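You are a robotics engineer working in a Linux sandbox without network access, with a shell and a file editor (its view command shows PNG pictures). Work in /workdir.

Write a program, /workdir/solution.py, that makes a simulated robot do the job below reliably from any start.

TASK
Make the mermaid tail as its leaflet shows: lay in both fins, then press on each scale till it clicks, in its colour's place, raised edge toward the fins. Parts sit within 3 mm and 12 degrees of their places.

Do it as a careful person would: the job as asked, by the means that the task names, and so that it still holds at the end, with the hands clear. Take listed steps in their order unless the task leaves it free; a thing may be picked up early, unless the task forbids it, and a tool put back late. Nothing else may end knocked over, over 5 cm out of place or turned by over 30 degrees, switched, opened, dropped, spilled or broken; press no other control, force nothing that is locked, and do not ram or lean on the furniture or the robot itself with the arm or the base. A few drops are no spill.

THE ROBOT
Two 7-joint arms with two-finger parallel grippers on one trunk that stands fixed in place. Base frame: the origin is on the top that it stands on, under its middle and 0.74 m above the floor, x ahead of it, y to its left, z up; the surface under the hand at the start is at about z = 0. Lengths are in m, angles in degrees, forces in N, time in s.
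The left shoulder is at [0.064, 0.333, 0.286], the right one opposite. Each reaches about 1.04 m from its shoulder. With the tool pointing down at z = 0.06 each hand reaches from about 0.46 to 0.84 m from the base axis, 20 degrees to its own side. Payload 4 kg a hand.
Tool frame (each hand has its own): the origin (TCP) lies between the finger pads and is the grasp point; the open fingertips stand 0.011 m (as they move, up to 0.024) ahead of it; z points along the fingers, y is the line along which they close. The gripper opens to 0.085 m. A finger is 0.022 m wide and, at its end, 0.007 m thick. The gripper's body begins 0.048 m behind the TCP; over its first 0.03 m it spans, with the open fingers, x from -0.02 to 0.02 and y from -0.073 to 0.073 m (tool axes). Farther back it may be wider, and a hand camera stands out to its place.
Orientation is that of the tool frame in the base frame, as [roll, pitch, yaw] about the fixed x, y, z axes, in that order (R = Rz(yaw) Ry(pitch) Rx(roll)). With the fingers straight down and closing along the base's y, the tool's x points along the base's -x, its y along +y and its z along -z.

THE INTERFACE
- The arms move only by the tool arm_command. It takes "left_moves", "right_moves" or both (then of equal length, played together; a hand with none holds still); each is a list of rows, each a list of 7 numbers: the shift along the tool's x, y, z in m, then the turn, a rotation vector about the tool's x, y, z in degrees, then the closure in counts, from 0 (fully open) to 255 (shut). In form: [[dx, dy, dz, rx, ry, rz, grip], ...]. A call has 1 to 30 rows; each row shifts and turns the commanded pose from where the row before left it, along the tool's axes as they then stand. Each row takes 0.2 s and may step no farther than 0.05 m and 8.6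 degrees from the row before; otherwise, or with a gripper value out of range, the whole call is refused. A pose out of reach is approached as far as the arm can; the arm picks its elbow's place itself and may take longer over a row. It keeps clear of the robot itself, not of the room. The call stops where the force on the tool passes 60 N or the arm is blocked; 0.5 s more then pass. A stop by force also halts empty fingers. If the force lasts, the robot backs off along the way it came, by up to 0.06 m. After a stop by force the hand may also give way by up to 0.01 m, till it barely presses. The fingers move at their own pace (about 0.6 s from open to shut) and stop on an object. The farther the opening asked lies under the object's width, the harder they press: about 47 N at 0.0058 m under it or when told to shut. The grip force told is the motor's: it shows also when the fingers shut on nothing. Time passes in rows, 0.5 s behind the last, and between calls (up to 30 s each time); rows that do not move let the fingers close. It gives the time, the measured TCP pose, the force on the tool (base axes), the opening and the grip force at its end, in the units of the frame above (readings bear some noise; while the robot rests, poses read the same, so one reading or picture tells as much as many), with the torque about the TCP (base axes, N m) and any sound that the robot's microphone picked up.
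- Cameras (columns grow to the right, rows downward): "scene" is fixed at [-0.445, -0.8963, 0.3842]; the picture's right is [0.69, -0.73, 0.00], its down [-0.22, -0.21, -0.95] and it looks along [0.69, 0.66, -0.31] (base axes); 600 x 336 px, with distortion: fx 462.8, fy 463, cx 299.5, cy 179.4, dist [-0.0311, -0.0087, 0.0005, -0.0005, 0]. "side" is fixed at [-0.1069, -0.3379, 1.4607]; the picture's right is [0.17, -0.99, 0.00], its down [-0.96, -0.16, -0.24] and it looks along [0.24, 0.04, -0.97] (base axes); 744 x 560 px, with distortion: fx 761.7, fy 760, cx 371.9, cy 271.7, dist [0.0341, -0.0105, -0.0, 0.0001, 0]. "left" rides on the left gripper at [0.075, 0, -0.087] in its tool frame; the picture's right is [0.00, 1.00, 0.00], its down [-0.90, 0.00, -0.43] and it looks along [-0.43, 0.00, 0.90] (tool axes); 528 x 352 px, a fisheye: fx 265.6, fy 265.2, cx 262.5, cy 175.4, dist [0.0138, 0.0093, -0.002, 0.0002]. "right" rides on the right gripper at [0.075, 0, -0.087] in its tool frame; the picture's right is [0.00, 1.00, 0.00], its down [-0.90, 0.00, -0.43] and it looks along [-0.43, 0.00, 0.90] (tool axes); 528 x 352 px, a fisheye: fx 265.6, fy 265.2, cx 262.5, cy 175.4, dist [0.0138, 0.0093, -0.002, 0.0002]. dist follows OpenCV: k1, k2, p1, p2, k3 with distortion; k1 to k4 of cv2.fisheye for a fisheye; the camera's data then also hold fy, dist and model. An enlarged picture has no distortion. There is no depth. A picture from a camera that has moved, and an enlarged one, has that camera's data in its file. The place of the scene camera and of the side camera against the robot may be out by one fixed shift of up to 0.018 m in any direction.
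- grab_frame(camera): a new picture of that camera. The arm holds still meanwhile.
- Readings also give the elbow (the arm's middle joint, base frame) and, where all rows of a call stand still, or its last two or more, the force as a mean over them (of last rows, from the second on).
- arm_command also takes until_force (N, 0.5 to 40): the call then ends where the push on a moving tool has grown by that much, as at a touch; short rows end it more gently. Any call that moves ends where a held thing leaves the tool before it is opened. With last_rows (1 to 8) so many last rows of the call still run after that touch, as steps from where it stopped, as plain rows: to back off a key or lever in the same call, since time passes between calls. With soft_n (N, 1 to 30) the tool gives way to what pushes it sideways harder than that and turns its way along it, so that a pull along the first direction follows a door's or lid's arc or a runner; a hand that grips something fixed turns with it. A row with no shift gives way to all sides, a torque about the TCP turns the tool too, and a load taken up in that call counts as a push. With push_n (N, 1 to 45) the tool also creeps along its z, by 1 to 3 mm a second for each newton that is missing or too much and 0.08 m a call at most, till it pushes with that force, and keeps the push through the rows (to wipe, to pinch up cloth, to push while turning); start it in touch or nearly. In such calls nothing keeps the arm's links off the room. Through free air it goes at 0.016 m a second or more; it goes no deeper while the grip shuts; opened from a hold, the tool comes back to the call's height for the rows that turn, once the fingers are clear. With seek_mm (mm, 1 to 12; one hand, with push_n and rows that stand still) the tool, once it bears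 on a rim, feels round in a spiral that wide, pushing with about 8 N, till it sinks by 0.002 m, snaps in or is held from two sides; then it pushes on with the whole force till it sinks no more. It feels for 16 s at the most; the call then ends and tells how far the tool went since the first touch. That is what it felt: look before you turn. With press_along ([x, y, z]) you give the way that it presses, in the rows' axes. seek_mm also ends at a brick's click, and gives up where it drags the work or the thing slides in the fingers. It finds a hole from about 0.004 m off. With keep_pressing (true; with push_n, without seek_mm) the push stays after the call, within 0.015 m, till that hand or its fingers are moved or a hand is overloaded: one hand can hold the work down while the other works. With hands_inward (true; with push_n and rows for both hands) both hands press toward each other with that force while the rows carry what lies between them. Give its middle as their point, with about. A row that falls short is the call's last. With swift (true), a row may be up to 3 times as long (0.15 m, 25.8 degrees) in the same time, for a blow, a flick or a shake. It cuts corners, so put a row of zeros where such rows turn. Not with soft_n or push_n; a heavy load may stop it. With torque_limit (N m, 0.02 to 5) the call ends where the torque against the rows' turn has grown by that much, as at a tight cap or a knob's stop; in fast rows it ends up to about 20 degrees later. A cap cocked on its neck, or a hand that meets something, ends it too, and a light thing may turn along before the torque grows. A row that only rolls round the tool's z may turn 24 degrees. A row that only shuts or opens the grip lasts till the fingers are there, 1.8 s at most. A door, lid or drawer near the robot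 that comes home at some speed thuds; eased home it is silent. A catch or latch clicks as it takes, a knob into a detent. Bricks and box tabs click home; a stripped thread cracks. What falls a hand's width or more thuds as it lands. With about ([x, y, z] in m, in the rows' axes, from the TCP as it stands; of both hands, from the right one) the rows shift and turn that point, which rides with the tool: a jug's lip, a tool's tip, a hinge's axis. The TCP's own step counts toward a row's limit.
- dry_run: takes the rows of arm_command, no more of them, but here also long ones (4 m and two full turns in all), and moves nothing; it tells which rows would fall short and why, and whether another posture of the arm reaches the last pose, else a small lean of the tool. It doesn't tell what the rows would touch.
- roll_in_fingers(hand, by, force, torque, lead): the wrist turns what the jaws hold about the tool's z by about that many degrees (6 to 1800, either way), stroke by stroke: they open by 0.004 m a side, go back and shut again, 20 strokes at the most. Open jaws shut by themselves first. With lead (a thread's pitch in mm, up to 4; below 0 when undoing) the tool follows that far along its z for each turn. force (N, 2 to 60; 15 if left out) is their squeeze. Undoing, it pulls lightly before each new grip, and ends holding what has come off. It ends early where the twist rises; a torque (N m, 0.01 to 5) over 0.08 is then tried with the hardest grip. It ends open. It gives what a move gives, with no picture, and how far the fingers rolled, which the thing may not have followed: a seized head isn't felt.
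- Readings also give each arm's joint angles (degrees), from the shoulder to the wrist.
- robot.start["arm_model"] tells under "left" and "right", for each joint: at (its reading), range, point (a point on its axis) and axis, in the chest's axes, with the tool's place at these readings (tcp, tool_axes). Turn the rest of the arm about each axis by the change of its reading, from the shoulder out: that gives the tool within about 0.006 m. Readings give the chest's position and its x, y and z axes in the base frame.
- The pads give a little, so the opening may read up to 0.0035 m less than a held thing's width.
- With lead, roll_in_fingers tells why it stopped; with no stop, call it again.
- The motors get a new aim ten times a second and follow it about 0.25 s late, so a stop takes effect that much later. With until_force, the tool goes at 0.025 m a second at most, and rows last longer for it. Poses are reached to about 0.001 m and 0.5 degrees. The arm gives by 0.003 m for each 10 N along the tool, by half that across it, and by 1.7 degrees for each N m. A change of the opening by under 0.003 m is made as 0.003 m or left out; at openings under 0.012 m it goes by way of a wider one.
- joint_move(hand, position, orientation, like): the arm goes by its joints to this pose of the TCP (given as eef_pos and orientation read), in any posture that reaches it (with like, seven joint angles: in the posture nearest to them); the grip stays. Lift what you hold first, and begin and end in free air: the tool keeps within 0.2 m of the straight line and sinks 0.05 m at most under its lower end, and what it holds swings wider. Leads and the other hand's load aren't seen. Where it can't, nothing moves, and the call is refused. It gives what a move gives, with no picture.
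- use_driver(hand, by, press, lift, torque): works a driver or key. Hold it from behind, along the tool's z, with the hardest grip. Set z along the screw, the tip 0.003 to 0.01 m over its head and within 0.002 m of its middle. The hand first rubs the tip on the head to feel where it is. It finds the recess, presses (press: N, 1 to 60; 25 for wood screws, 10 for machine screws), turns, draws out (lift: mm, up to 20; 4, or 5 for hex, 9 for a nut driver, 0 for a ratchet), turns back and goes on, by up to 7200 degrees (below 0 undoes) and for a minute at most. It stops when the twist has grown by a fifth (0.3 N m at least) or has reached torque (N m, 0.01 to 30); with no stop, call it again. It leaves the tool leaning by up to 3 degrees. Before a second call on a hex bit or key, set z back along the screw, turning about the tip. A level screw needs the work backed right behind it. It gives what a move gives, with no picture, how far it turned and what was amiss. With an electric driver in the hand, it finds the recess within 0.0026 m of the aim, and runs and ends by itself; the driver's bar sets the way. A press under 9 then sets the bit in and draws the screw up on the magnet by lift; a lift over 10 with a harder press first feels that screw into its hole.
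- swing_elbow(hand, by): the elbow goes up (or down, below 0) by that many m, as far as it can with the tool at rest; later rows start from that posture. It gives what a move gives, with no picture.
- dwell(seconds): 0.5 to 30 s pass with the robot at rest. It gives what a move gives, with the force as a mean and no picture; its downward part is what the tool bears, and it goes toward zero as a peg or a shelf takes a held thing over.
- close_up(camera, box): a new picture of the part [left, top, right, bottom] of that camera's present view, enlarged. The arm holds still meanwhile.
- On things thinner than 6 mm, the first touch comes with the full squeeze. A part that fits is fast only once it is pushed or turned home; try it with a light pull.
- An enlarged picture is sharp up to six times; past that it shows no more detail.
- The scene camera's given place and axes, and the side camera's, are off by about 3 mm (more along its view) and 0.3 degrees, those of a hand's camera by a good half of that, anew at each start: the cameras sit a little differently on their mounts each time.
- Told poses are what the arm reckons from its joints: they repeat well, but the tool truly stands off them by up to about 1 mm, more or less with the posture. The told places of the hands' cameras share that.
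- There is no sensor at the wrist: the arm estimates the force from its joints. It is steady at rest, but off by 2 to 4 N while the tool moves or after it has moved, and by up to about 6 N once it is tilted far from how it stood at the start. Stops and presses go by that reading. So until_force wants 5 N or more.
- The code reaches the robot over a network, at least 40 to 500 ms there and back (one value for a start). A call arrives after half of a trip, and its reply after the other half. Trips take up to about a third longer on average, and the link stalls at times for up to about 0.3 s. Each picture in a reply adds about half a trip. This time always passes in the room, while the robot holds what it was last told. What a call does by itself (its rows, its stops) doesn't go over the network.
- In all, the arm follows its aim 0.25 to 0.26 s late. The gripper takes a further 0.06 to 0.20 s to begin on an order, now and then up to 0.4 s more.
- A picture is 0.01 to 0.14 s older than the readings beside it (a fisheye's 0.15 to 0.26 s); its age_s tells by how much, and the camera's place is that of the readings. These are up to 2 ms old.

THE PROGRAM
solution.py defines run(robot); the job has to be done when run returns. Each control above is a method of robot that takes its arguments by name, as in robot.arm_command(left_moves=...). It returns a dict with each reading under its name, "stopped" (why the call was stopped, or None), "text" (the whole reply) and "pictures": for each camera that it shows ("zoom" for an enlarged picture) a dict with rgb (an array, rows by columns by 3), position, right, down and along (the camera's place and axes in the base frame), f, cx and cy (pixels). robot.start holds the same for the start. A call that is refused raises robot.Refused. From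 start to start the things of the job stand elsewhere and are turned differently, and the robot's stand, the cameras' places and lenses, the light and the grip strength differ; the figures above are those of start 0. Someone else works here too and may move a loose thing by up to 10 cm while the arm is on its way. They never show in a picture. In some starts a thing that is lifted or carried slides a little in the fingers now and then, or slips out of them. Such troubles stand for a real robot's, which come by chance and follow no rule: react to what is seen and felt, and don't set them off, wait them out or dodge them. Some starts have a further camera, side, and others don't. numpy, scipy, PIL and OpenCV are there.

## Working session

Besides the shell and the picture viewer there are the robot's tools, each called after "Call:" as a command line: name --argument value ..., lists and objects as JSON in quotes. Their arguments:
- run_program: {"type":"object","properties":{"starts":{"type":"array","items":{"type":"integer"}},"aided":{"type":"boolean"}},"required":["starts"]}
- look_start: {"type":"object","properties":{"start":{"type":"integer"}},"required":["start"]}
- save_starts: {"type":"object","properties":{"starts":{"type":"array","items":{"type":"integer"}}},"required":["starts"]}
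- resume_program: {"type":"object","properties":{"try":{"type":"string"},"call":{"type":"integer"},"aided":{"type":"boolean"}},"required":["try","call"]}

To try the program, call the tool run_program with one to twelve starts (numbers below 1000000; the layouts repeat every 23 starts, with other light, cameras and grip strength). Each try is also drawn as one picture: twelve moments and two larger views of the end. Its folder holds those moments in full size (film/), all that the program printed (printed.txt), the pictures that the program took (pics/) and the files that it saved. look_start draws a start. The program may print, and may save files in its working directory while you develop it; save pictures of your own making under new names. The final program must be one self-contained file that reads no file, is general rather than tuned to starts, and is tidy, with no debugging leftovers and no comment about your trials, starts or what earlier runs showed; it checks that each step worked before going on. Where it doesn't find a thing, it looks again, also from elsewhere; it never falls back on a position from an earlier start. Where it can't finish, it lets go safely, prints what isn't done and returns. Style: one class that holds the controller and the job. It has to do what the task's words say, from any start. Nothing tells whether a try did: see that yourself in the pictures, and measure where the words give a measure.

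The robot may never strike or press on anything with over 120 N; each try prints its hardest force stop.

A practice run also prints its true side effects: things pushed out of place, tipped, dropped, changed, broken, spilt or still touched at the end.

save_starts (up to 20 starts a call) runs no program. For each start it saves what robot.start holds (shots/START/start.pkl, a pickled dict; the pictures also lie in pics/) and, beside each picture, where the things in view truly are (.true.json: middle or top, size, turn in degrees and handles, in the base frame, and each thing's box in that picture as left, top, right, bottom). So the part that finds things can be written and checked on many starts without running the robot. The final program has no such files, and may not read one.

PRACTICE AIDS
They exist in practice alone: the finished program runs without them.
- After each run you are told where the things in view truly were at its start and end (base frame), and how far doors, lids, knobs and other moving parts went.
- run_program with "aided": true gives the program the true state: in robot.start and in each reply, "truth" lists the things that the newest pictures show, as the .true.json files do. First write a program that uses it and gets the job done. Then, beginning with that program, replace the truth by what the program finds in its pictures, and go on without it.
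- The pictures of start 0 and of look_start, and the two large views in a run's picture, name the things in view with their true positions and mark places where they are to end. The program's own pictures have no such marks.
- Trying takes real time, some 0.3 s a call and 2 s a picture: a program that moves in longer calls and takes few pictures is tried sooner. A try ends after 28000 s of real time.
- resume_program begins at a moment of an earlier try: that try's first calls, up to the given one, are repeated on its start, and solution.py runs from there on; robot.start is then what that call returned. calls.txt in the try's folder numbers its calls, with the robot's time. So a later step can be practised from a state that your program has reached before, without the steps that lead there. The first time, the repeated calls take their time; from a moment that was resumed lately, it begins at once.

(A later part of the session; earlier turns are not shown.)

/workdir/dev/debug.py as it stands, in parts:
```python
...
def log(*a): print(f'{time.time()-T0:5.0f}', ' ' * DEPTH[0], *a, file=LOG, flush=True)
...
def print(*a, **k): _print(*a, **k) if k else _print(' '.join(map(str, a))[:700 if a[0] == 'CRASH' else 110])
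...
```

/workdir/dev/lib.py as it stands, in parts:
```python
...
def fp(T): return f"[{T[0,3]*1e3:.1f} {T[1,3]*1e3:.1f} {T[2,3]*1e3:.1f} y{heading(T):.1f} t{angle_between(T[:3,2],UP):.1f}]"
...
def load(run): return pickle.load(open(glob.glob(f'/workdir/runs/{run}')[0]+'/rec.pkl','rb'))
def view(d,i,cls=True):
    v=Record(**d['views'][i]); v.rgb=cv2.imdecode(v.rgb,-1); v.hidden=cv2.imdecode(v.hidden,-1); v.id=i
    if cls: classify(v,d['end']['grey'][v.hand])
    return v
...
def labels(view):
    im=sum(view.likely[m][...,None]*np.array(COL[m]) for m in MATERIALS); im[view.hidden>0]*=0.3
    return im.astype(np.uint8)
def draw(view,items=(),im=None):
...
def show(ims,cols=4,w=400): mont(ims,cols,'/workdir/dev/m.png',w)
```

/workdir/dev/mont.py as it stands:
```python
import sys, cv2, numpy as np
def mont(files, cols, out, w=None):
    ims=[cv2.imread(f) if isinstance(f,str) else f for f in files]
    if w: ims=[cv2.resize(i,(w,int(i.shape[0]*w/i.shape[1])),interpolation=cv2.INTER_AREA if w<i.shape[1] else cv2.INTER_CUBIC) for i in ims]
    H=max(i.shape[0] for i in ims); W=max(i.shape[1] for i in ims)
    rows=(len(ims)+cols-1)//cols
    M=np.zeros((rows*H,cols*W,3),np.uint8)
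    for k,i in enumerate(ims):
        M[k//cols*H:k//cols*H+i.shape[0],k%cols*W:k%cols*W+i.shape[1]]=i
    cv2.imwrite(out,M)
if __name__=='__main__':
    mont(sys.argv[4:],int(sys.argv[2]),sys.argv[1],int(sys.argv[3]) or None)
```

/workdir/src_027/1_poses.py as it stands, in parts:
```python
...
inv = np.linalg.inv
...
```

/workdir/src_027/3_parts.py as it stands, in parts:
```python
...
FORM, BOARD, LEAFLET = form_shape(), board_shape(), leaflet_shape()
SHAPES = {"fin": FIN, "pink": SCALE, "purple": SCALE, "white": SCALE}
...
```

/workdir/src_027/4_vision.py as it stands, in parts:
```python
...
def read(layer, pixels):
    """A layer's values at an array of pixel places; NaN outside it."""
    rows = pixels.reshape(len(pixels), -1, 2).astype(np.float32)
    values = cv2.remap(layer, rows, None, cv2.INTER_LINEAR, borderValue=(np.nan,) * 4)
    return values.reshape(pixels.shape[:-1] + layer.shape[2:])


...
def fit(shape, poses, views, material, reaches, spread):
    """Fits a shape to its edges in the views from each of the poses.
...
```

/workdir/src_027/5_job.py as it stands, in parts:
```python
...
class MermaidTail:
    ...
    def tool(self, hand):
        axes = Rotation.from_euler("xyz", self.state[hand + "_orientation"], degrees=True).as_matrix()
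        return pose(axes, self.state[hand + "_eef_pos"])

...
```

```bash
cd /workdir && grep -E "stock" runs/031_start2084/log.txt | cut -c1-230 | awk '$1>760 && $1<1360' ; cat > dev/c4.py <<'E'
exec(open('/workdir/dev/lib.py').read())
d=load(sys.argv[1]); ims=[]; print(d['end']['grey'])
for i in map(int,sys.argv[2:]):
    v=view(d,i); items=[]
    if v.held: items=[(SHAPES[v.held.part.kind],v.tool@inv(v.held.grasp),'')]
    ims+=[draw(v,items),draw(v,items,labels(v))]
show(ims,4,400)
E
python3 dev/c4.py 031_start2084 114 115 120 122 116 117
```

```text
  790  stock 39 [112, 113] [305.2 127.8  25.1] 1.1s white[304.1 129.2 18.0 y-93.6 t6.7]0.74 missing 0
  814  stock 40 [115, 114] [386.3 395.5  23.1] 0.7s purple[384.4 394.7 12.0 y-155.8 t0.0]0.74 missing 0
  829  stock 41 [116, 117] [386.3 395.5  23.1] 0.6s purple[368.6 463.8 12.3 y18.2 t18.2]0.74 missing 0
  840  stock 42 [119, 118] [354.9 306.6  13.2] 0.3s purple[356.6 308.4 3.7 y-159.4 t18.3]0.92 missing 0
 1021  stock 43 [126, 127] [440.  240.   11.1] 0.6s purple[438.1 239.1 3.2 y0.2 t1.5]0.79 missing 0
 1037  stock 44 [129, 128] [437.8 239.2  14.3] 0.3s purple[438.4 239.8 0.0 y0.3 t0.0]1.00 missing 0
 1070  stock 45 [132, 133] [188.4 166.   25.1] 0.7s purple[188.7 166.4 14.0 y-91.0 t0.0]0.98 missing 0
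 1095  stock 46 [135, 134] [420.8 132.9  11.1] 0.6s pink[420.4 134.9 0.0 y-26.4 t0.0]1.00 missing 0
 1128  stock 47 [138, 139] [235.7 165.   25.1] 1.1s pink[236.4 165.4 14.0 y-91.0 t0.0]0.98 missing 0
 1158  stock 48 [141, 140] [ 460.8 -222.6   11.1] 0.5s pink[460.7 -222.2 0.0 y160.0 t0.0]1.00 missing 0
 1190  stock 49 [144, 145] [283.2 164.1  25.1] 0.7s pink[283.5 164.5 14.0 y-90.1 t0.0]0.93 missing 0
 1228  stock 50 [147, 146] [ 186.8 -134.7   11.6] 1.0s purple[188.0 -133.3 3.2 y68.2 t7.5]0.71 missing 0
 1243  stock 51 [148, 149] [ 186.8 -134.7   11.6] 0.3s purple[190.6 -131.6 3.0 y60.4 t14.9]0.90 missing 0
 1259  stock 52 [151, 150] [ 201.3 -366.9   11.1] 0.6s purple[201.2 -366.4 3.0 y-82.5 t5.1]0.83 missing 0
 1287  stock 53 [152, 153] [ 201.3 -366.9   11.1] 0.4s purple[206.6 -363.9 4.4 y-85.1 t6.6]0.81 missing 0
 1303  stock 54 [155, 154] [ 188.9 -129.3   13.7] 0.7s purple[190.3 -131.3 3.1 y59.2 t10.8]0.75 missing 0
 1319  stock 55 [156, 157] [ 188.9 -129.3   13.7] 0.5s purple[190.7 -128.2 5.2 y39.4 t32.5]0.95 missing 0
 1335  stock 56 [159, 158] [366.4 466.4  22.9] 0.9s missing 1
 1353  stock 57 [162, 163] [368. 468.  16.] 0.7s purple[366.0 468.1 12.0 y22.6 t0.0]0.71 missing 0
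{'left': array([-0.16,  0.12,  4.98], dtype=float32), 'right': array([0.01, 0.03, 4.79], dtype=float32)}
```

View /workdir/dev/m.png

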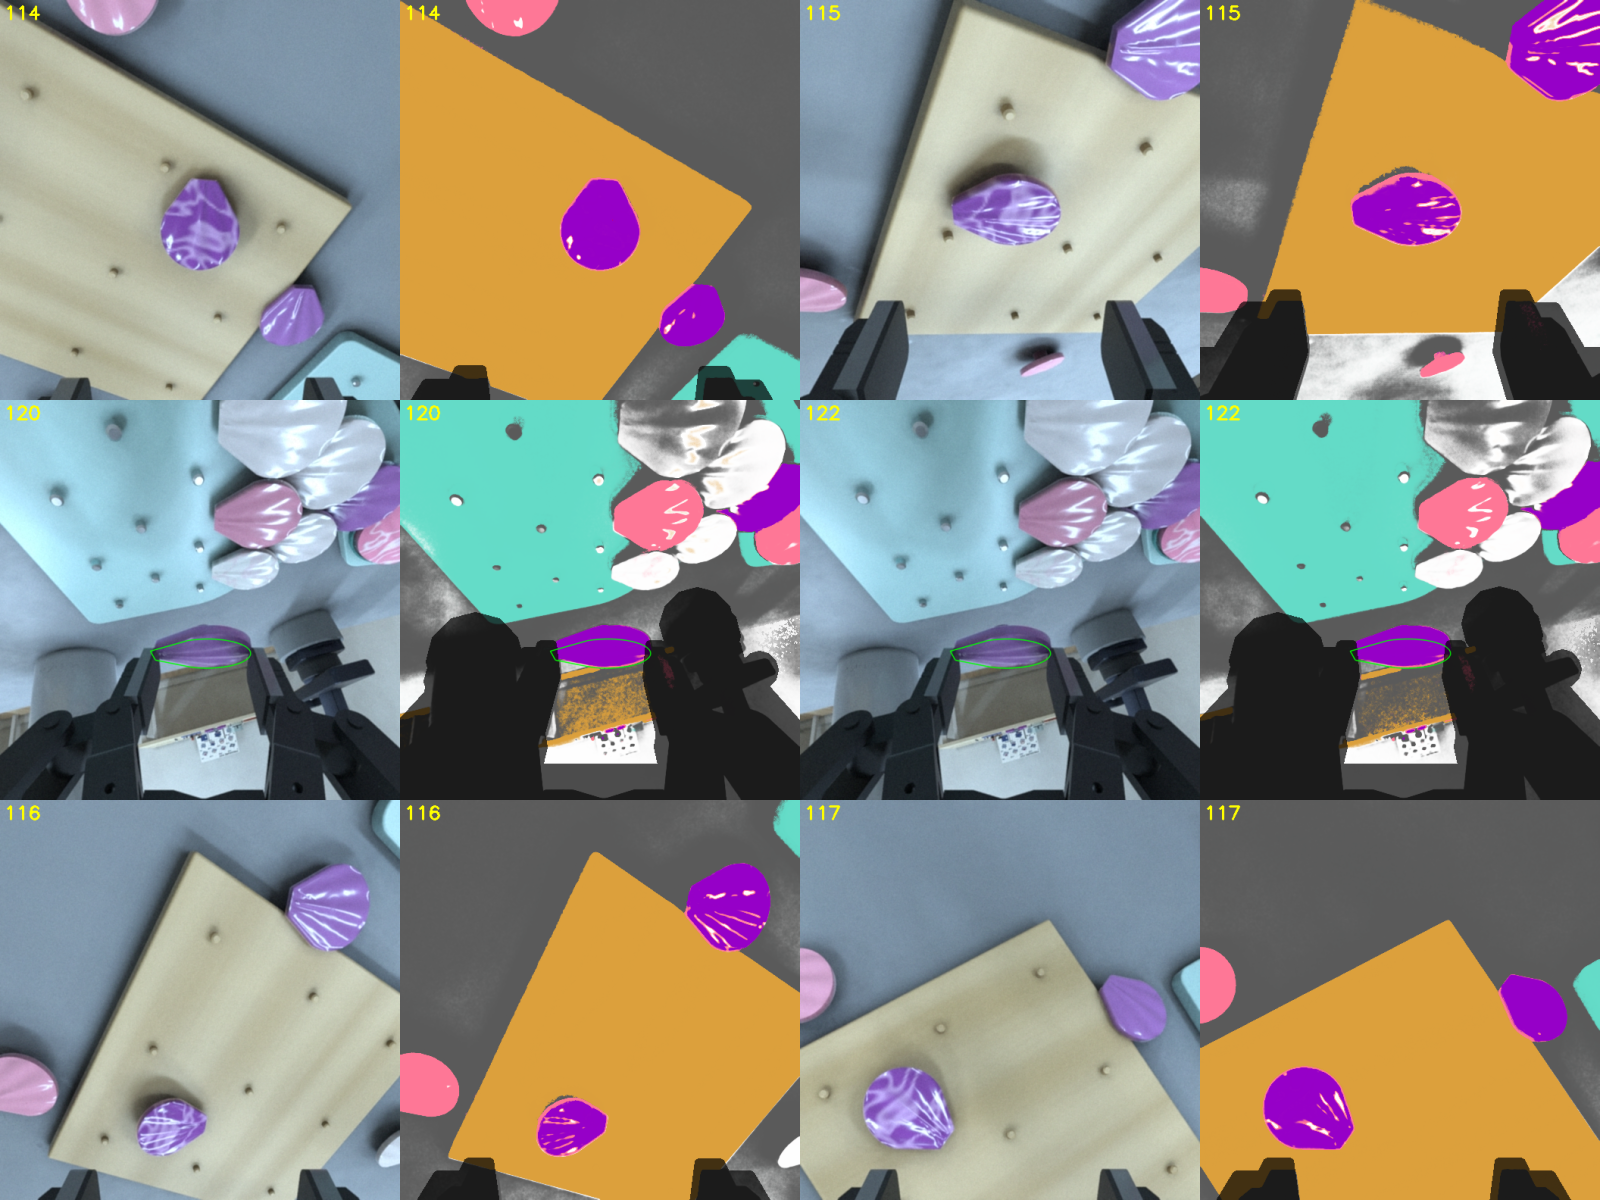

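```bash
cd /workdir && grep -h calibrated runs/0{23,26,31}_*/log.txt | sed 's/.*t0.0\] //' | cut -c1-90; cat > dev/c5.py <<'E'
exec(open('/workdir/dev/lib.py').read())
d=load(sys.argv[1]); ims=[]
w=d['stock'][0]['world']
for i in map(int,sys.argv[2:]):
    v=view(d,i); v.camera=v.tool@w['mount'][v.hand]; items=[(FORM,w['form'],'')]; print(i,v.hand,fp(v.camera))
    ims+=[draw(v,items),draw(v,items,labels(v))]
show(ims,4,400)
E
python3 dev/c5.py 031_start2084 8 9 10 11 12 13 14 15
```

```text
['[-0.2  0.1 -0.6] [-0.1  0.1  0. ]', '[ 0.9 -0.2  1.7] [-0.2  0.   0.1]'] views to 16
['[ 1.7  0.1 -0.5] [-0.1 -0.  -0. ]', '[ 0.6 -0.5  3.7] [-0.1 -0.   0.1]'] views to 16
['[ 1.  -0.3  5.3] [0.1 0.2 0.1]', '[0.7 1.5 2.4] [ 0.  0. -0.]'] views to 16
['[-1.4 -2.8 -0.2] [-0.1  0.1  0.1]', '[ 0.  -1.1  2.6] [ 0.  -0.1 -0. ]'] views to 16
['[-0.1  0.3  2.5] [ 0.1 -0.1  0.1]', '[ 0.9 -0.5 -0. ] [ 0.1 -0.1  0. ]'] views to 16
['[-1.6  0.1 -0. ] [0.1 0.3 0. ]', '[ 0.3 -2.  -2. ] [ 0.2 -0.2 -0. ]'] views to 16
['[ 0.8 -0.9  0.9] [0. 0. 0.]', '[ 1.9 -0.1  1.2] [ 0.1 -0.3  0.1]'] views to 16
['[2.1 2.4 0.2] [-0.2 -0.1 -0.1]', '[1.  0.2 2.6] [-0.1 -0.3 -0.1]'] views to 16
['[ 0.4  1.  -2.5] [-0.1  0.1 -0. ]', '[ 1.6 -1.4  0.6] [0.1 0.2 0. ]'] views to 16
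['[ 0.6 -1.7  2.2] [ 0.1 -0.1 -0.1]', '[-0.5  0.9 -0.7] [-0.2 -0.  -0. ]'] views to 16
['[-1.6 -1.2  3.4] [ 0.1 -0.1  0. ]', '[-1.  -3.   1.7] [-0.1  0.   0. ]'] views to 16
['[-1.3 -3.2  0.5] [0.1 0.1 0. ]', '[-1.  -1.   1.3] [-0.  -0.   0.1]'] views to 16
['[1.4 0.5 1.5] [-0.1  0.  -0. ]', '[ 0.2 -0.4  0.4] [-0.2  0.1  0. ]'] views to 16
['[-0.1  0.5 -0.7] [ 0.1 -0.1 -0.1]', '[1.  0.7 2.4] [ 0.1  0.  -0.2]'] views to 16
['[0.2 1.3 1.1] [-0.   0.   0.1]', '[ 0.4 -1.9  0.8] [ 0. -0.  0.]'] views to 16
['[ 0.5 -2.3 -1.9] [ 0.  -0.  -0.1]', '[ 3.1 -0.9  2.9] [-0.   0.  -0.1]'] views to 16
['[ 0.9 -3.1  3.9] [-0.1 -0.2 -0. ]', '[ 1.8 -1.2  1.6] [-0.1 -0.2  0.1]'] views to 16
['[ 1.5  1.2 -0.3] [ 0.   0.1 -0. ]', '[-0.6  1.8  4. ] [-0.1  0.1  0. ]'] views to 16
['[ 0.7 -0.7  0.5] [-0.1 -0.   0. ]', '[0.9 0.  0.4] [-0.  -0.   0.1]'] views to 16
['[ 0.5 -0.4  6.4] [ 0.1  0.2 -0. ]', '[-0.   0.5  4.1] [ 0.1 -0.  -0. ]'] views to 16
['[ 1.2 -0.6 -1.5] [0.2 0.1 0.1]', '[ 0.2  0.8 -0.8] [-0.   0.   0.1]'] views to 16
['[ 0.3 -0.6  4.8] [ 0. -0. -0.]', '[ 2.3 -0.3  3.1] [0.  0.  0.1]'] views to 16
['[-1.3 -0.8  2.6] [-0.1  0.1 -0. ]', '[-0.2  1.3  3.4] [-0.  -0.1  0. ]'] views to 16
['[ 0.1  0.1 -0.1] [ 0.1 -0.  -0. ]', '[ 1.3 -1.   2.4] [ 0.2 -0.   0. ]'] views to 16
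['[ 0.1 -3.1  3.9] [-0.1  0.2 -0. ]', '[ 1.9 -1.3  1.7] [-0.1 -0.2  0.1]'] views to 16
['[-0.8  0.8  4.4] [ 0.2 -0.  -0. ]', '[-1.1  1.1  1.4] [ 0.   0.1 -0. ]'] views to 16
['[-0.7 -0.4 -2. ] [-0.   0.1  0.1]', '[ 2.8 -0.9 -3.9] [0.1 0.1 0.1]'] views to 16
['[1.2 1.2 3.2] [-0.1 -0.   0. ]', '[-1.  -0.3  0.3] [ 0.1  0.  -0.1]'] views to 16
['[0.5 1.5 2.7] [ 0.1 -0.1 -0. ]', '[ 0.5  0.6 -1.5] [ 0.1  0.1 -0. ]'] views to 16
['[1.6 2.  2.8] [ 0.2  0.1 -0. ]', '[-0.5 -1.3 -3.3] [0.2 0.1 0. ]'] views to 16
['[0.  0.1 1.9] [0.1 0.2 0. ]', '[-0.6 -1.1  4.2] [0.1 0.  0. ]'] views to 16
['[ 1.4 -1.4  0.2] [-0.1  0.1  0. ]', '[ 2.4 -1.9  1.7] [-0.   0.2  0. ]'] views to 16
['[0.5 0.7 0.1] [-0.  -0.1  0.1]', '[ 1.3 -0.8  4.5] [-0.1  0.   0.1]'] views to 16
['[-0.8  2.5  0.4] [-0.1  0.1  0. ]', '[ 1.9 -1.5  4.2] [-0.2  0.2 -0. ]'] views to 16
['[1.  0.6 1.2] [-0.2 -0.2 -0. ]', '[-1.2 -2.4  1.8] [ 0.2  0.1 -0. ]'] views to 16
['[1.  0.9 0.6] [0.1 0.  0. ]', '[ 0.8 -0.9  0.4] [-0.  -0.  -0.1]'] views to 16
8 right [397.7 101.1 296.4 y-32.7 t152.0]
9 right [162.4 158.3 233.4 y59.7 t149.8]
10 right [154.9 -73.8 258.1 y149.9 t136.9]
11 right [311.7 197.5 233.2 y60.3 t154.3]
12 left [325.4 224.3 294.4 y27.6 t152.3]
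13 left [260.5 -3.7 232.9 y-57.2 t157.5]
14 left [188.4 223.9 294.0 y29.9 t149.9]
15 left [396.7 25.1 200.9 y-65.9 t139.4]
```

View /workdir/dev/m.png

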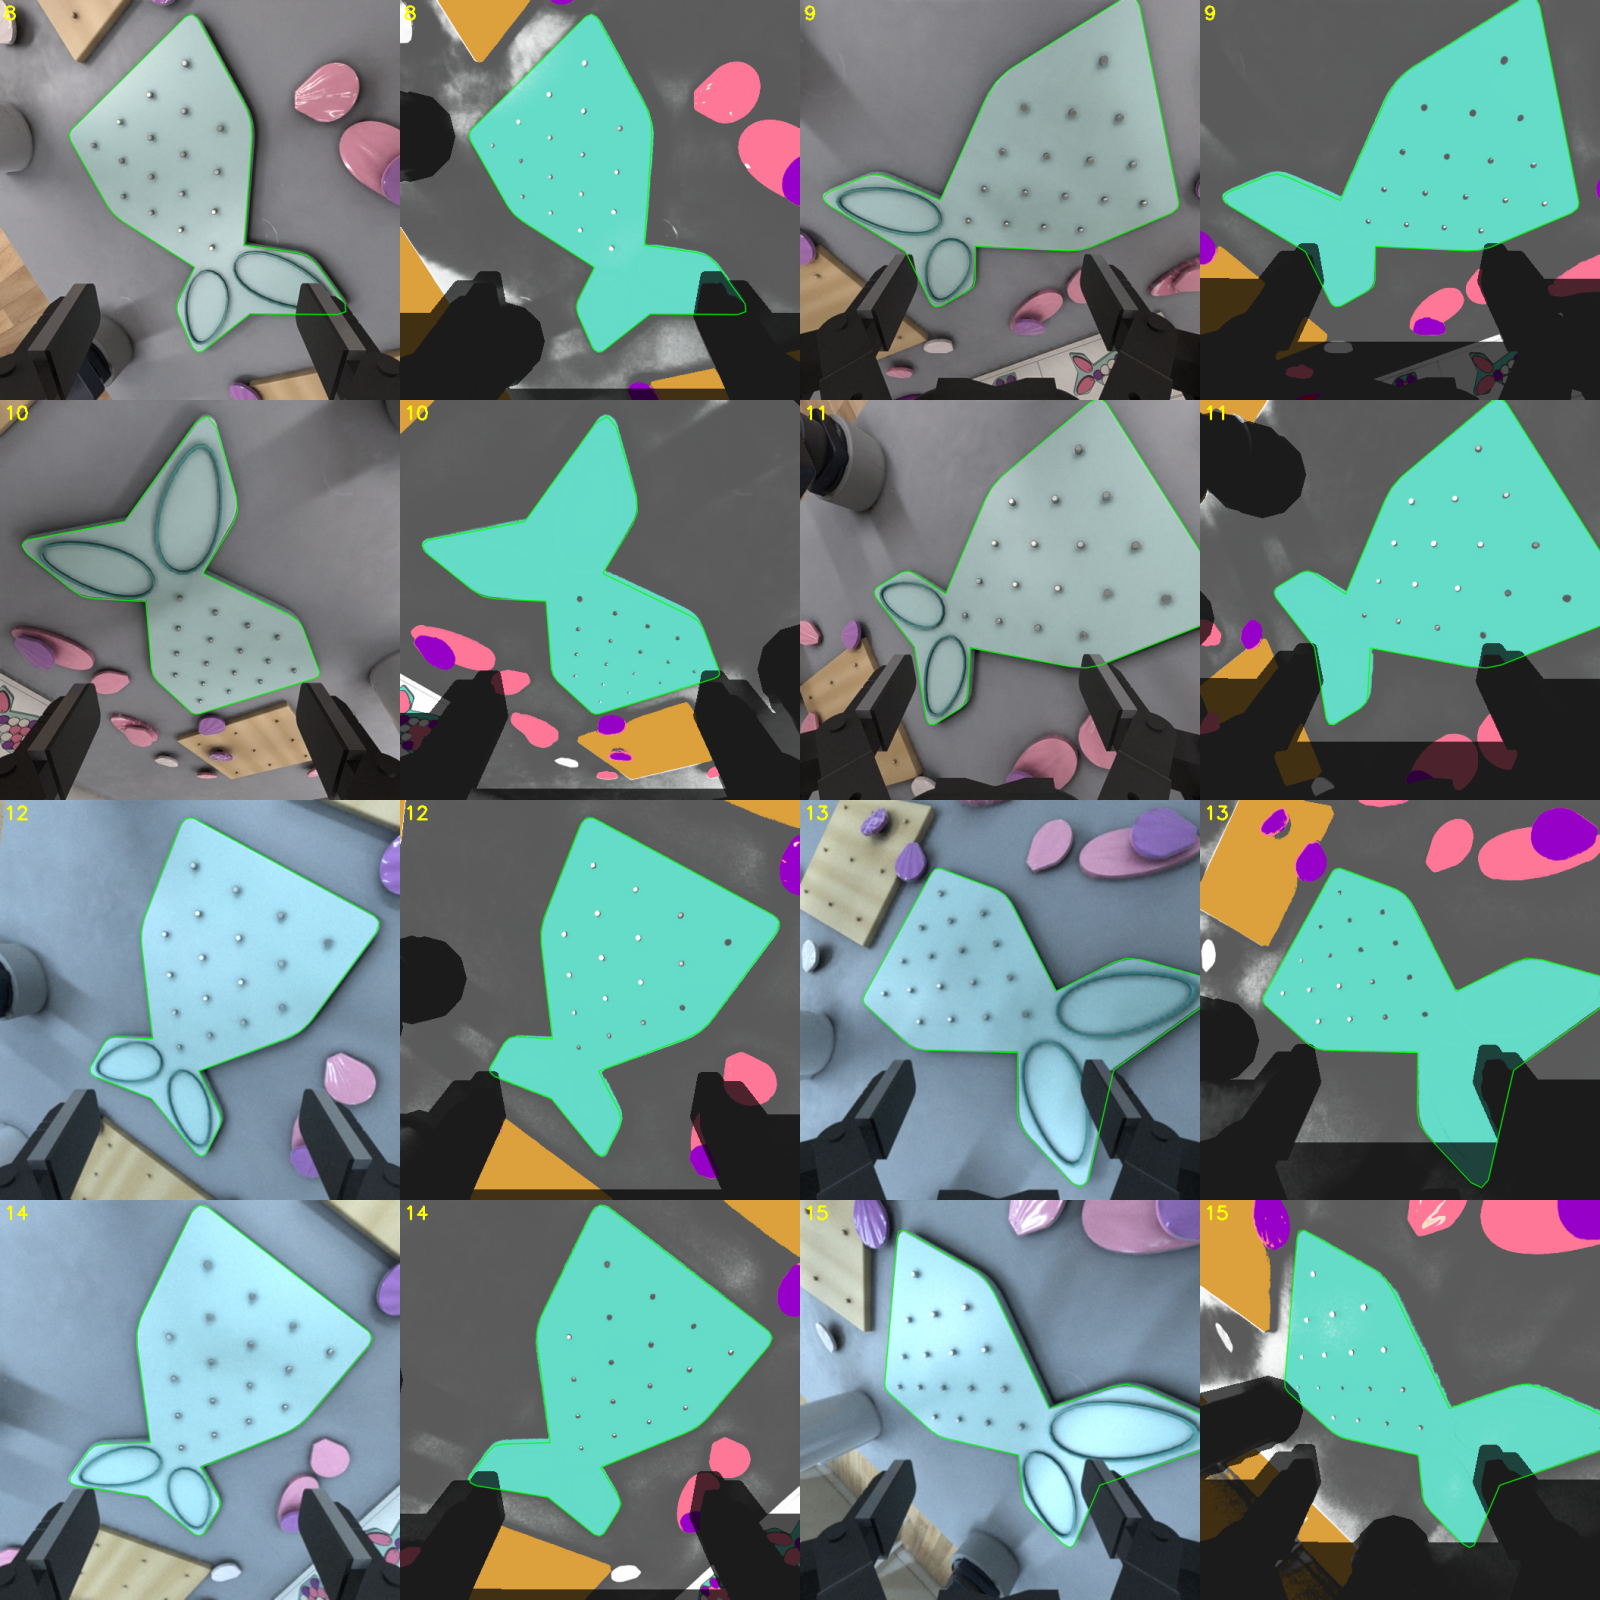

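```bash
cd /workdir && grep -E "stock|pick|plan" runs/031_start2084/log.txt | cut -c1-200 | awk '$1>=336 && $1<=390'; grep -E " form " runs/031_start2084/log.txt | cut -c1-70 | head -40 | tr '\n' ';' | tr -s ' '; cat > dev/c6.py <<'E'
exec(open('/workdir/dev/lib.py').read())
d=load(sys.argv[1]); hand=sys.argv[2]
w=d['stock'][0]['world']; M=w['mount'][hand]
for i,r in enumerate(d['views'][:int(sys.argv[3])]):
    if r['hand']==hand and r['radius']>=0.2:
        v=view(d,i); v.camera=v.tool@M
        res=fit(FORM,w['form'][None],[v],'teal',[0.008,0.005,0.003,0.003],[0.005,0.005,1e-5,1e-5,1e-5,0.03])
        r6=fit(FORM,res.poses,[v],'teal',[0.005,0.003,0.003],[0.005,0.005,0.005,0.02,0.02,0.03])
        if res.seen[0]>0.3: print(i,fp(v.camera),'level',fp(res.poses[0]),f'{res.support[0]:.2f} {res.seen[0]:.2f}','free',fp(r6.poses[0]),f'{r6.support[0]:.2f}')
E
echo; python3 dev/c6.py 031_start2084 left 130
```

```text
  336  stock 20 [60, 61] [420.   40.   11.1] 0.3s pink[420.1 39.9 0.0 y-90.4 t0.0]0.99 missing 0
  336  == plan 3 call 216 fin 2 left fin[478.7 258.4 0.0 y-83.3 t0.0]0.98 cost 66 direct True closing 90 lean 0 slant 0 0.2s
  349  stock 21 [63, 62] [478.7 258.4   0. ] 0.4s fin[480.0 258.3 0.0 y-83.2 t0.0]0.97 missing 0
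  363  stock 22 [64, 65] [478.7 258.4   0. ] 0.6s fin[476.4 256.6 0.0 y-81.3 t0.0]0.96 missing 0
  363  pick FAILED 0.0567
  363  == plan 4 call 235 fin 2 right fin[476.4 256.6 0.0 y-81.3 t0.0]0.96 cost 371 direct True closing -90 lean 8 slant 8 0.2s
  381  stock 23 [67, 66] [476.4 256.6   0. ] 0.5s fin[475.8 256.8 0.0 y-81.2 t0.0]0.97 missing 0
  388  pick True 0.0468
 274 form 53 True [259.0 101.7 0.0 y-91.3 t0.0]; 287 form 55 True [259.2 102.1 0.0 y-91.2 t0.0]; 405 form 68 True [258.0 102.0 -0.0 y-91.1 t0.0]; 417 form 70 True [257.8 102.1 -0.0 y-91.1 t0.0]; 469 form 80 True [258.7 102.9 -0.0 y-91.2 t0.0]; 481 form 82 True [258.3 102.6 -0.0 y-91.2 t0.0]; 528 form 86 True [258.0 103.0 -0.0 y-91.2 t0.0]; 540 form 88 True [257.7 102.8 -0.0 y-91.1 t0.0]; 583 form 92 True [258.5 102.9 -0.0 y-91.1 t0.0]; 596 form 94 True [258.9 102.3 -0.0 y-91.1 t0.0]; 642 form 98 True [258.2 102.6 -0.0 y-91.1 t0.0]; 655 form 100 True [257.9 102.4 -0.0 y-91.2 t0.0]; 699 form 104 True [258.4 102.2 -0.0 y-91.0 t0.0]; 713 form 106 True [258.3 102.5 -0.0 y-91.1 t0.0]; 770 form 110 True [257.6 100.8 -0.0 y-91.2 t0.0]; 785 form 112 True [257.4 100.8 -0.0 y-91.3 t0.0]; 855 form 120 True [256.7 100.8 -0.0 y-91.2 t0.0]; 899 form 121 True [256.7 104.0 0.0 y-91.2 t0.0]; 908 form 122 True [256.7 101.3 0.0 y-91.1 t0.0]; 950 form 123 True [256.5 104.0 0.0 y-91.1 t0.0]; 958 form 124 True [256.9 101.4 -0.0 y-91.1 t0.0]; 1052 form 130 True [257.6 102.6 0.0 y-91.1 t0.0]; 1065 form 132 True [257.8 102.7 0.0 y-91.2 t0.0]; 1108 form 136 True [257.9 102.5 -0.0 y-91.2 t0.0]; 1122 form 138 True [257.8 102.4 -0.0 y-91.2 t0.0]; 1171 form 142 True [258.4 102.6 -0.0 y-91.2 t0.0]; 1185 form 144 True [258.4 102.6 -0.0 y-91.3 t0.0]; 1390 form 166 True [258.8 102.4 -0.0 y-91.1 t0.0]; 1404 form 168 True [258.9 102.2 -0.0 y-91.1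 t0.0]; 1453 form 172 True [258.2 103.2 -0.0 y-91.2 t0.0]; 1467 form 174 True [257.9 103.1 -0.0 y-91.2 t0.0]; 1523 form 178 True [257.1 101.2 -0.0 y-91.1 t0.0]; 1563 form 179 True [256.7 101.5 -0.0 y-91.1 t0.0]; 1655 form 188 True [258.4 100.6 -0.0 y-91.1 t0.0]; 1676 form 190 True [258.2 100.9 -0.0 y-91.2 t0.0]; 1713 form 194 True [258.5 102.9 -0.0 y-91.1 t0.0]; 1726 form 196 True [258.4 103.0 -0.0 y-91.1 t0.0]; 1829 form 207 True [258.3 103.5 -0.0 y-91.0 t0.0]; 1845 form 209 True [258.7 103.5 -0.0 y-91.0 t0.0]; 1898 form 213 True [258.2 101.8 -0.0 y-91.3 t0.0];
0 [330.3 102.4 425.8 y0.1 t174.9] level [258.9 103.1 0.0 y-91.1 t0.0] 0.94 0.92 free [259.0 102.7 1.0 y-91.2 t0.7] 0.98
1 [330.0 323.0 425.7 y0.1 t174.7] level [259.1 103.1 0.0 y-91.2 t0.0] 0.86 0.49 free [258.9 103.7 3.2 y-91.2 t0.2] 1.00
12 [325.4 224.3 294.4 y27.6 t152.3] level [259.4 102.3 0.0 y-91.1 t0.0] 0.95 0.99 free [259.4 102.3 0.2 y-91.2 t0.3] 0.96
13 [260.5 -3.7 232.9 y-57.2 t157.5] level [259.1 102.6 0.0 y-91.1 t0.0] 0.97 0.82 free [259.2 102.6 -1.1 y-91.0 t0.5] 0.99
14 [188.4 223.9 294.0 y29.9 t149.9] level [258.0 102.8 0.0 y-91.2 t0.0] 0.98 0.96 free [257.9 102.8 0.2 y-91.2 t0.3] 0.98
15 [396.7 25.1 200.9 y-65.9 t139.4] level [257.9 102.3 0.0 y-91.0 t0.0] 0.95 0.84 free [257.5 102.4 -0.8 y-91.1 t0.4] 0.97
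110 [403.7 165.4 179.5 y-90.7 t143.7] level [257.5 100.8 0.0 y-91.2 t0.0] 0.88 0.65 free [257.2 100.5 -0.7 y-91.3 t0.3] 0.89
112 [405.7 162.6 178.5 y-90.9 t142.7] level [257.4 100.9 0.0 y-91.3 t0.0] 0.88 0.69 free [257.1 100.7 -0.2 y-91.3 t0.3] 0.88
120 [353.4 186.3 131.6 y-90.9 t117.4] level [256.9 100.6 0.0 y-91.1 t0.0] 0.78 0.40 free [257.9 100.5 0.4 y-91.2 t0.4] 0.81
121 [257.0 100.0 420.2 y-120.0 t174.8] level [256.7 104.0 0.0 y-91.2 t0.0] 0.90 0.91 free [256.5 103.9 0.9 y-91.2 t0.8] 0.93
122 [352.8 189.3 132.5 y-91.1 t117.6] level [256.9 100.8 0.0 y-91.1 t0.0] 0.74 0.41 free [258.4 99.6 1.3 y-91.7 t0.2] 0.80
123 [256.7 101.3 420.0 y-119.9 t174.9] level [256.5 104.0 0.0 y-91.1 t0.0] 0.92 0.91 free [256.5 103.9 0.5 y-91.1 t0.7] 0.94
124 [352.7 189.7 132.5 y-90.9 t117.7] level [257.3 101.0 0.0 y-91.0 t0.0] 0.75 0.41 free [259.0 100.0 1.6 y-91.5 t0.0] 0.78
```

```bash
cd /workdir && head -c 600 runs/031_start2084/calls.txt; echo; grep -E "^ *(22[0-9]|23[0-5]|49[0-9]|71[0-9]|72[0-7])\b" runs/031_start2084/calls.txt | cut -c1-200; awk '$1>=336 && $1<=365 || $1>=803 && $1<=830 || $1>=1208 && $1<=1320' runs/031_start2084/log.txt | grep -v "stock\|plan" | cut -c1-220
```

```text
1 5.1 s joint_move
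2 8.8 s joint_move
3 9.9 s dwell
4 10.1 s close_up
5 12.1 s joint_move
6 13.2 s dwell
7 13.4 s close_up
8 16.3 s joint_move
9 17.4 s dwell
10 17.5 s close_up
11 20.1 s joint_move
12 21.2 s dwell
13 21.3 s close_up
14 23.8 s joint_move
15 28.2 s joint_move
16 29.3 s dwell
17 29.4 s close_up
18 32.4 s joint_move
19 33.5 s dwell
20 33.6 s close_up
21 36.6 s joint_move
22 37.8 s dwell
23 37.9 s close_up
24 48.6 s joint_move
25 49.8 s dwell
26 49.9 s close_up
27 57.4 s joint_move
28 58.5 s dwell
29 58.6 s close_up
30 62.0 s joint_move
31 63.1 s dwell
32 63.3 s close_up
33 68.4 s 
220 394.6 s dwell
221 394.8 s close_up
222 397.2 s joint_move
223 398.4 s dwell
224 398.5 s close_up
225 400.3 s arm_command
226 403.5 s arm_command
227 404.9 s arm_command
228 406.7 s arm_command
229 408.7 s arm_command
230 410.2 s joint_move
231 411.4 s dwell
232 411.5 s close_up
233 414.6 s joint_move
234 415.7 s dwell
235 415.8 s close_up
490 911.1 s close_up
491 915.5 s joint_move
492 916.6 s dwell
493 916.7 s close_up
494 919.0 s arm_command
495 922.2 s arm_command
496 923.4 s arm_command
497 924.6 s arm_command
498 926.6 s arm_command
499 928.3 s joint_move
710 1323.1 s joint_move
711 1324.3 s dwell
712 1324.4 s close_up
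713 1328.8 s joint_move
714 1331.7 s joint_move
715 1332.8 s dwell
716 1332.9 s close_up
717 1335.2 s arm_command
718 1338.4 s arm_command
719 1339.4 s arm_command
720 1340.6 s arm_command
721 1342.6 s arm_command
722 1344.5 s joint_move
723 1345.6 s dwell
724 1345.7 s close_up
725 1348.9 s joint_move
726 1350.0 s dwell
727 1350.1 s close_up
  336  lies [ 0.1  0.1 -0. ] [ 0.  -0.  -0.4]
  363  pick FAILED 0.0567
  803  press True 23 N
  829  pick FAILED 0.0601
 1243  pick FAILED 0.0595
 1267  # 740 1379.7 ["left hand out of reach, approached as far as the arm can: row 5 (row 5: the arm would meet the robot's body; short by 0.014 m and 0.0 degrees)"]
 1287  pick FAILED 0.0541
 1319  pick FAILED 0.0601
```

```bash
cd /workdir && cat > solution.py <<'E'
def run(robot):
    s = robot.start
    print({k: v for k, v in s.items() if k.startswith("left_")})
    robot.close_up(camera="left", box=[150, 130, 380, 352])
    robot.grab_frame(camera="scene")
E
ls runs/031_start2084/pics | head -5; ls runs/031_start2084/pics | wc -l
```

```text
000_left.json
000_left.png
000_right.json
000_right.png
000_scene.json
526
```

Call:
resume_program --try "031_start2084" --call 227

```text
start 2084: the program ran to its end; ended at 405 s after 2 calls; force stops 0; side effects: tail fin near is still touched; picture: runs/032_start2084/film.png
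truly, at the start (base frame, m): tail form middle [0.259, 0.102, 0.01], turned -91.0 degrees; tail fin middle [0.48, 0.258, 0.005], turned -83.0 degrees; tail fin middle [0.44, 0.053, 0.005], turned -69.0 degrees; purple tail scale middle [0.386, 0.396, 0.022], turned -155.0 degrees; pink tail scale middle [0.461, -0.223, 0.01], turned 160.0 degrees; pink tail scale middle [0.47, 0.26, 0.02], turned 113.0 degrees; purple tail scale middle [0.356, 0.307, 0.011], turned -160.0 degrees; pink tail scale middle [0.278, -0.312, 0.022], turned -32.0 degrees; white tail scale middle [0.297, -0.386, 0.01], turned 172.0 degrees; pink tail scale middle [0.133, -0.242, 0.01], turned -142.0 degrees; purple tail scale middle [0.447, 0.037, 0.02], turned 110.0 degrees; pink tail scale middle [0.465, 0.488, 0.01], turned -127.0 degrees; pink tail scale middle [0.248, 0.586, 0.01], turned -29.0 degrees; purple tail scale middle [0.187, -0.136, 0.011], turned 63.0 degrees; white tail scale middle [0.459, -0.332, 0.01], turned -108.0 degrees; pink tail scale middle [0.421, 0.134, 0.01], turned -27.0 degrees
truly, at the end (base frame, m): tail form middle [0.259, 0.102, 0.01], turned -91.0 degrees; tail fin middle [0.479, 0.257, 0.007], turned -82.0 degrees; tail fin middle [0.307, -0.004, 0.019], turned -49.0 degrees; purple tail scale middle [0.386, 0.396, 0.022], turned -155.0 degrees; pink tail scale middle [0.461, -0.223, 0.01], turned 160.0 degrees; pink tail scale middle [0.421, 0.04, 0.01], turned -90.0 degrees; purple tail scale middle [0.356, 0.307, 0.011], turned -160.0 degrees; pink tail scale middle [0.278, -0.312, 0.022], turned -32.0 degrees; white tail scale middle [0.297, -0.386, 0.01], turned 172.0 degrees; purple tail scale middle [0.48, -0.041, 0.01], turned -60.0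 degrees; pink tail scale middle [0.465, 0.488, 0.01], turned -127.0 degrees; pink tail scale middle [0.248, 0.586, 0.01], turned -29.0 degrees; purple tail scale middle [0.187, -0.136, 0.011], turned 63.0 degrees; white tail scale middle [0.459, -0.332, 0.01], turned -108.0 degrees; pink tail scale middle [0.421, 0.134, 0.01], turned -27.0 degrees; white tail scale middle [0.5, 0.383, 0.01], turned 173.0 degrees
{'left_eef_pos': [0.4819, 0.2683, 0.0325], 'left_orientation': [179.8, 0.2, 96.7], 'left_ft_force': [1.5, 0.1, 11.5], 'left_mean force': [0.43, 0.17, 8.26], 'left_ft_torque': [-0.18, 0.21, -0.01], 'left_width': 0.0335, 'left_finger_force': 7.8, 'left_joint angles': [9.5, 39.0, 2.1, 110.5, -3.0, 30.3, -102.0], 'left_elbow': [0.3222, 0.292, 0.6129]}
```

```bash
cd /workdir && cat > solution.py <<'E'
def run(robot):
    s = robot.start
    print({k: v for k, v in s.items() if k.startswith("left_")}, s["stopped"], s["text"][:400])
    robot.close_up(camera="left", box=[150, 130, 380, 352])
    s = robot.dwell(seconds=1)
    print({k: v for k, v in s.items() if k.startswith("left_")})
E
```

```text
(no output)
```

Call:
resume_program --try "031_start2084" --call 226

```text
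start 2084: the program ran to its end; ended at 405 s after 2 calls; force stops 0; side effects: none; picture: runs/033_start2084/film.png
truly, at the start (base frame, m): tail form middle [0.259, 0.102, 0.01], turned -91.0 degrees; tail fin middle [0.48, 0.258, 0.005], turned -83.0 degrees; tail fin middle [0.44, 0.053, 0.005], turned -69.0 degrees; purple tail scale middle [0.386, 0.396, 0.022], turned -155.0 degrees; pink tail scale middle [0.461, -0.223, 0.01], turned 160.0 degrees; pink tail scale middle [0.47, 0.26, 0.02], turned 113.0 degrees; purple tail scale middle [0.356, 0.307, 0.011], turned -160.0 degrees; pink tail scale middle [0.278, -0.312, 0.022], turned -32.0 degrees; white tail scale middle [0.297, -0.386, 0.01], turned 172.0 degrees; pink tail scale middle [0.133, -0.242, 0.01], turned -142.0 degrees; purple tail scale middle [0.447, 0.037, 0.02], turned 110.0 degrees; pink tail scale middle [0.465, 0.488, 0.01], turned -127.0 degrees; pink tail scale middle [0.248, 0.586, 0.01], turned -29.0 degrees; purple tail scale middle [0.187, -0.136, 0.011], turned 63.0 degrees; white tail scale middle [0.459, -0.332, 0.01], turned -108.0 degrees; pink tail scale middle [0.421, 0.134, 0.01], turned -27.0 degrees
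truly, at the end (base frame, m): tail form middle [0.259, 0.102, 0.01], turned -91.0 degrees; tail fin middle [0.48, 0.258, 0.005], turned -83.0 degrees; tail fin middle [0.307, -0.004, 0.019], turned -49.0 degrees; purple tail scale middle [0.386, 0.396, 0.022], turned -155.0 degrees; pink tail scale middle [0.461, -0.223, 0.01], turned 160.0 degrees; pink tail scale middle [0.421, 0.04, 0.01], turned -90.0 degrees; purple tail scale middle [0.356, 0.307, 0.011], turned -160.0 degrees; pink tail scale middle [0.278, -0.312, 0.022], turned -32.0 degrees; white tail scale middle [0.297, -0.386, 0.01], turned 172.0 degrees; purple tail scale middle [0.48, -0.041, 0.01], turned -60.0 degrees; pink tail scale middle [0.465, 0.488, 0.01], turned -127.0 degrees; pink tail scale middle [0.248, 0.586, 0.01], turned -29.0 degrees; purple tail scale middle [0.187, -0.136, 0.011], turned 63.0 degrees; white tail scale middle [0.459, -0.332, 0.01], turned -108.0 degrees; pink tail scale middle [0.421, 0.134, 0.01], turned -27.0 degrees; white tail scale middle [0.5, 0.383, 0.01], turned 173.0 degrees
{'left_eef_pos': [0.4784, 0.2684, 0.027], 'left_orientation': [-179.8, -0.2, 96.7], 'left_ft_force': [-0.6, 0.0, 2.6], 'left_ft_torque': [-0.06, -0.06, 0.16], 'left_width': 0.0572, 'left_finger_force': 0.2, 'left_joint angles': [9.9, 39.6, 2.4, 110.8, -2.8, 29.9, -102.4], 'left_elbow': [0.326, 0.2891, 0.6101]} None t: 403.5
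left_eef_pos: [0.4784, 0.2684, 0.027]
left_orientation: [-179.8, -0.2, 96.7]
left_ft_force: [-0.6, 0.0, 2.6]
left_ft_torque: [-0.06, -0.06, 0.16]
left_width: 0.0572
left_finger_force: 0.2
left_joint angles: [9.9, 39.6, 2.4, 110.8, -2.8, 29.9, -102.4]
left_elbow: [0.326, 0.2891, 0.6101]
right_eef_pos: [0.2206, -0.6741, 0.3298]
right_orientation: [-179.9, -0.1, -48.4]
right_ft_force: [-1.1,
{'left_eef_pos': [0.4788, 0.2685, 0.0262], 'left_orientation': [-179.9, -0.2, 96.7], 'left_ft_force': [-0.8, -1.1, 1.1], 'left_mean force': [-0.73, -0.74, 1.48], 'left_ft_torque': [0.12, -0.12, 0.16], 'left_width': 0.0572, 'left_finger_force': 0.0, 'left_joint angles': [9.9, 39.7, 2.4, 110.8, -2.8, 29.7, -102.4], 'left_elbow': [0.3259, 0.2889, 0.6089]}
```

```bash
cd /workdir && python3 - <<'E'
import glob,re
n=0;tot=0
for r in sorted(glob.glob('runs/02[36]_*')+glob.glob('runs/031_*')):
    L=open(r+'/log.txt').read().split('== plan')[1:]
    for b in L:
        tot+=1
        if 'pick FAILED' in b:
            h=b.split('pick FAILED')[0]; st=[l for l in h.split('\n') if ' stock ' in l]
            if len(st)>1 and not ('SEARCH' in h and h.index('SEARCH')<h.index(st[1])):
                n+=1; print(r[5:],re.sub(r' call \d+ .*?(left|right)',r' \1',h.split('\n')[0])[:112],'->',(re.findall(r'\w+\[.*?\]\d\.\d\d',st[1]) or ['-'])[0])
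print(n,tot)
E
cat > solution.py <<'E'
import numpy as np
def run(robot):
    def go(rows, **k):
        s = robot.arm_command(left_moves=rows, **k)
        return s
    s = robot.start
    print(s["left_eef_pos"], s["left_orientation"])
    g = 84
    go([[0, 0, -0.02, 0, 0, 0, g]] * 2)
    go([[0, -0.02, 0, 0, 0, 0, g]] * 3)
    go([[0, 0, 0.019, 0, 0, 0, g]] * 2)
    for i in range(12):
        s = go([[0, 0, 0.001, 0, 0, 0, g]] + [[0, 0, 0, 0, 0, 0, g]] * 3)
        print(s["left_eef_pos"], s["left_width"], s["left_mean force"])
        if s["left_mean force"][2] > 15: break
    s = go([[0, 0, -0.02, 0, 0, 0, g]] * 2)
E
```

```text
023_start16  3 right white[390.4 -269.1 12.0 y112.5 t0.0]1.00 cost 184 direct True closing 0 lean 8 slant 16 0.6s -> pink[369.1 -352.9 12.0 y-85.0 t0.0]1.00
023_start17  4 left fin[461.3 -18.2 0.0 y-80.7 t0.0]0.97 cost 41 direct True closing 90 lean 0 slant 0 0.3s -> fin[472.9 -73.3 0.0 y-81.4 t0.0]0.91
023_start19  1 left fin[473.4 224.7 0.0 y-94.9 t0.0]0.98 cost 40 direct True closing -90 lean 0 slant 0 0.3s -> fin[510.5 228.9 0.0 y-95.5 t0.0]0.96
023_start2  4 right white[492.2 -117.3 0.0 y7.5 t0.0]0.99 cost 196 direct True closing 180 lean 8 slant 16 0.8s -> -
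023_start21  0 right fin[472.4 -1.6 0.0 y-112.9 t0.0]0.94 cost 53 direct True closing 90 lean 0 slant 0 0.5s -> fin[458.2 -55.4 0.0 y-113.2 t0.0]0.97
023_start5  20 left pink[420.3 193.6 1.3 y168.4 t6.4]0.95 cost 258 direct True closing 0 lean 8 slant 18 0.7s -> pink[418.5 193.9 1.3 y169.2 t6.3]0.98
023_start8  3 right fin[474.7 -53.3 0.0 y-96.7 t0.0]0.99 cost 47 direct True closing 90 lean 0 slant 0 0.3s -> fin[468.9 -4.8 0.0 y-98.2 t0.0]0.99
026_start1159  1 right fin[464.8 129.5 0.0 y-90.2 t0.0]0.96 cost 49 direct True closing 90 lean 0 slant 0 0.3s -> white[452.6 47.1 0.0 y166.7 t0.0]1.00
026_start1159  5 left fin[212.3 -125.1 14.0 y-134.6 t0.0]0.99 cost 102 direct True closing 90 lean 0 slant 0 0.3s -> fin[209.5 -128.6 14.0 y-134.2 t0.0]0.97
026_start1391  15 right purple[383.7 271.5 0.0 y160.8 t0.0]0.99 cost 240 direct True closing 180 lean 0 slant 14 0.4s -> pink[363.8 192.7 12.0 y-131.4 t0.0]1.00
026_start230  13 right pink[403.7 -2.5 0.0 y106.4 t0.0]0.92 cost 216 direct True closing 180 lean 0 slant 14 0.6s -> pink[403.0 -3.9 0.0 y106.3 t0.0]0.93
026_start230  20 left pink[403.0 -3.9 0.0 y106.3 t0.0]0.93 cost 507 direct True closing 0 lean 0 slant 14 0.6s -> pink[403.8 -2.9 0.0 y105.9 t0.0]0.98
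026_start926  12 left purple[435.8 -201.6 0.0 y-161.4 t0.0]0.97 cost 244 direct True closing 0 lean 0 slant 14 0.3s -> purple[479.5 -265.4 0.0 y-159.7 t0.0]1.00
031_start2084  3 left fin[478.7 258.4 0.0 y-83.3 t0.0]0.98 cost 66 direct True closing 90 lean 0 slant 0 0.2s -> fin[476.4 256.6 0.0 y-81.3 t0.0]0.96
031_start2084  12 left purple[386.3 395.5 12.0 y-153.8 t0.0]0.72 cost 311 direct True closing 0 lean 26 slant 29 0.3s -> purple[368.6 463.8 12.3 y18.2 t18.2]0.74
031_start2084  17 left purple[188.3 -136.6 0.8 y62.8 t12.8]0.98 cost 183 direct True closing 0 lean 8 slant 21 0.5s -> purple[190.6 -131.6 3.0 y60.4 t14.9]0.90
031_start2084  18 left purple[201.3 -366.9 0.0 y-84.5 t0.0]0.98 cost 433 direct False closing -90 lean 0 slant 14 0.6s -> purple[206.6 -363.9 4.4 y-85.1 t6.6]0.81
031_start2084  19 left purple[190.6 -131.6 3.0 y60.4 t14.9]0.90 cost 483 direct True closing 0 lean 8 slant 23 0.5s -> purple[190.7 -128.2 5.2 y39.4 t32.5]0.95
031_start3005  9 left pink[384.6 330.6 2.9 y-177.0 t19.3]0.98 cost 194 direct True closing 0 lean 8 slant 11 1.0s -> pink[381.1 328.0 5.0 y-172.0 t32.6]0.99
031_start3013  19 right purple[132.4 -408.6 0.0 y-59.4 t0.0]0.98 cost 526 direct False closing -90 lean 46 slant 32 1.8s -> purple[172.6 -365.2 0.0 y-56.8 t0.0]1.00
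031_start3013  21 left pink[404.5 -2.7 0.0 y106.4 t0.0]0.92 cost 223 direct True closing 0 lean 0 slant 14 0.7s -> pink[404.6 -3.3 0.0 y106.2 t0.0]0.96
031_start3028  7 left pink[385.5 330.3 2.5 y-176.8 t18.9]0.98 cost 194 direct True closing 0 lean 8 slant 11 0.6s -> pink[382.6 327.2 4.6 y-164.9 t35.8]0.99
031_start3040  11 left pink[223.9 537.2 2.8 y36.9 t18.5]0.99 cost 257 direct True closing 0 lean 8 slant 14 0.5s -> pink[224.2 538.0 5.3 y28.6 t37.6]0.99
031_start3051  7 left pink[384.5 330.0 2.9 y-176.9 t19.6]0.94 cost 167 direct True closing 0 lean 0 slant 19 1.0s -> pink[382.2 327.6 4.5 y-168.8 t31.7]0.96
031_start3051  16 right white[520.9 -439.6 0.0 y179.1 t0.0]0.98 cost 206 direct True closing 0 lean 0 slant 14 0.8s -> white[477.8 -492.1 0.0 y178.5 t0.0]0.98
25 899
```

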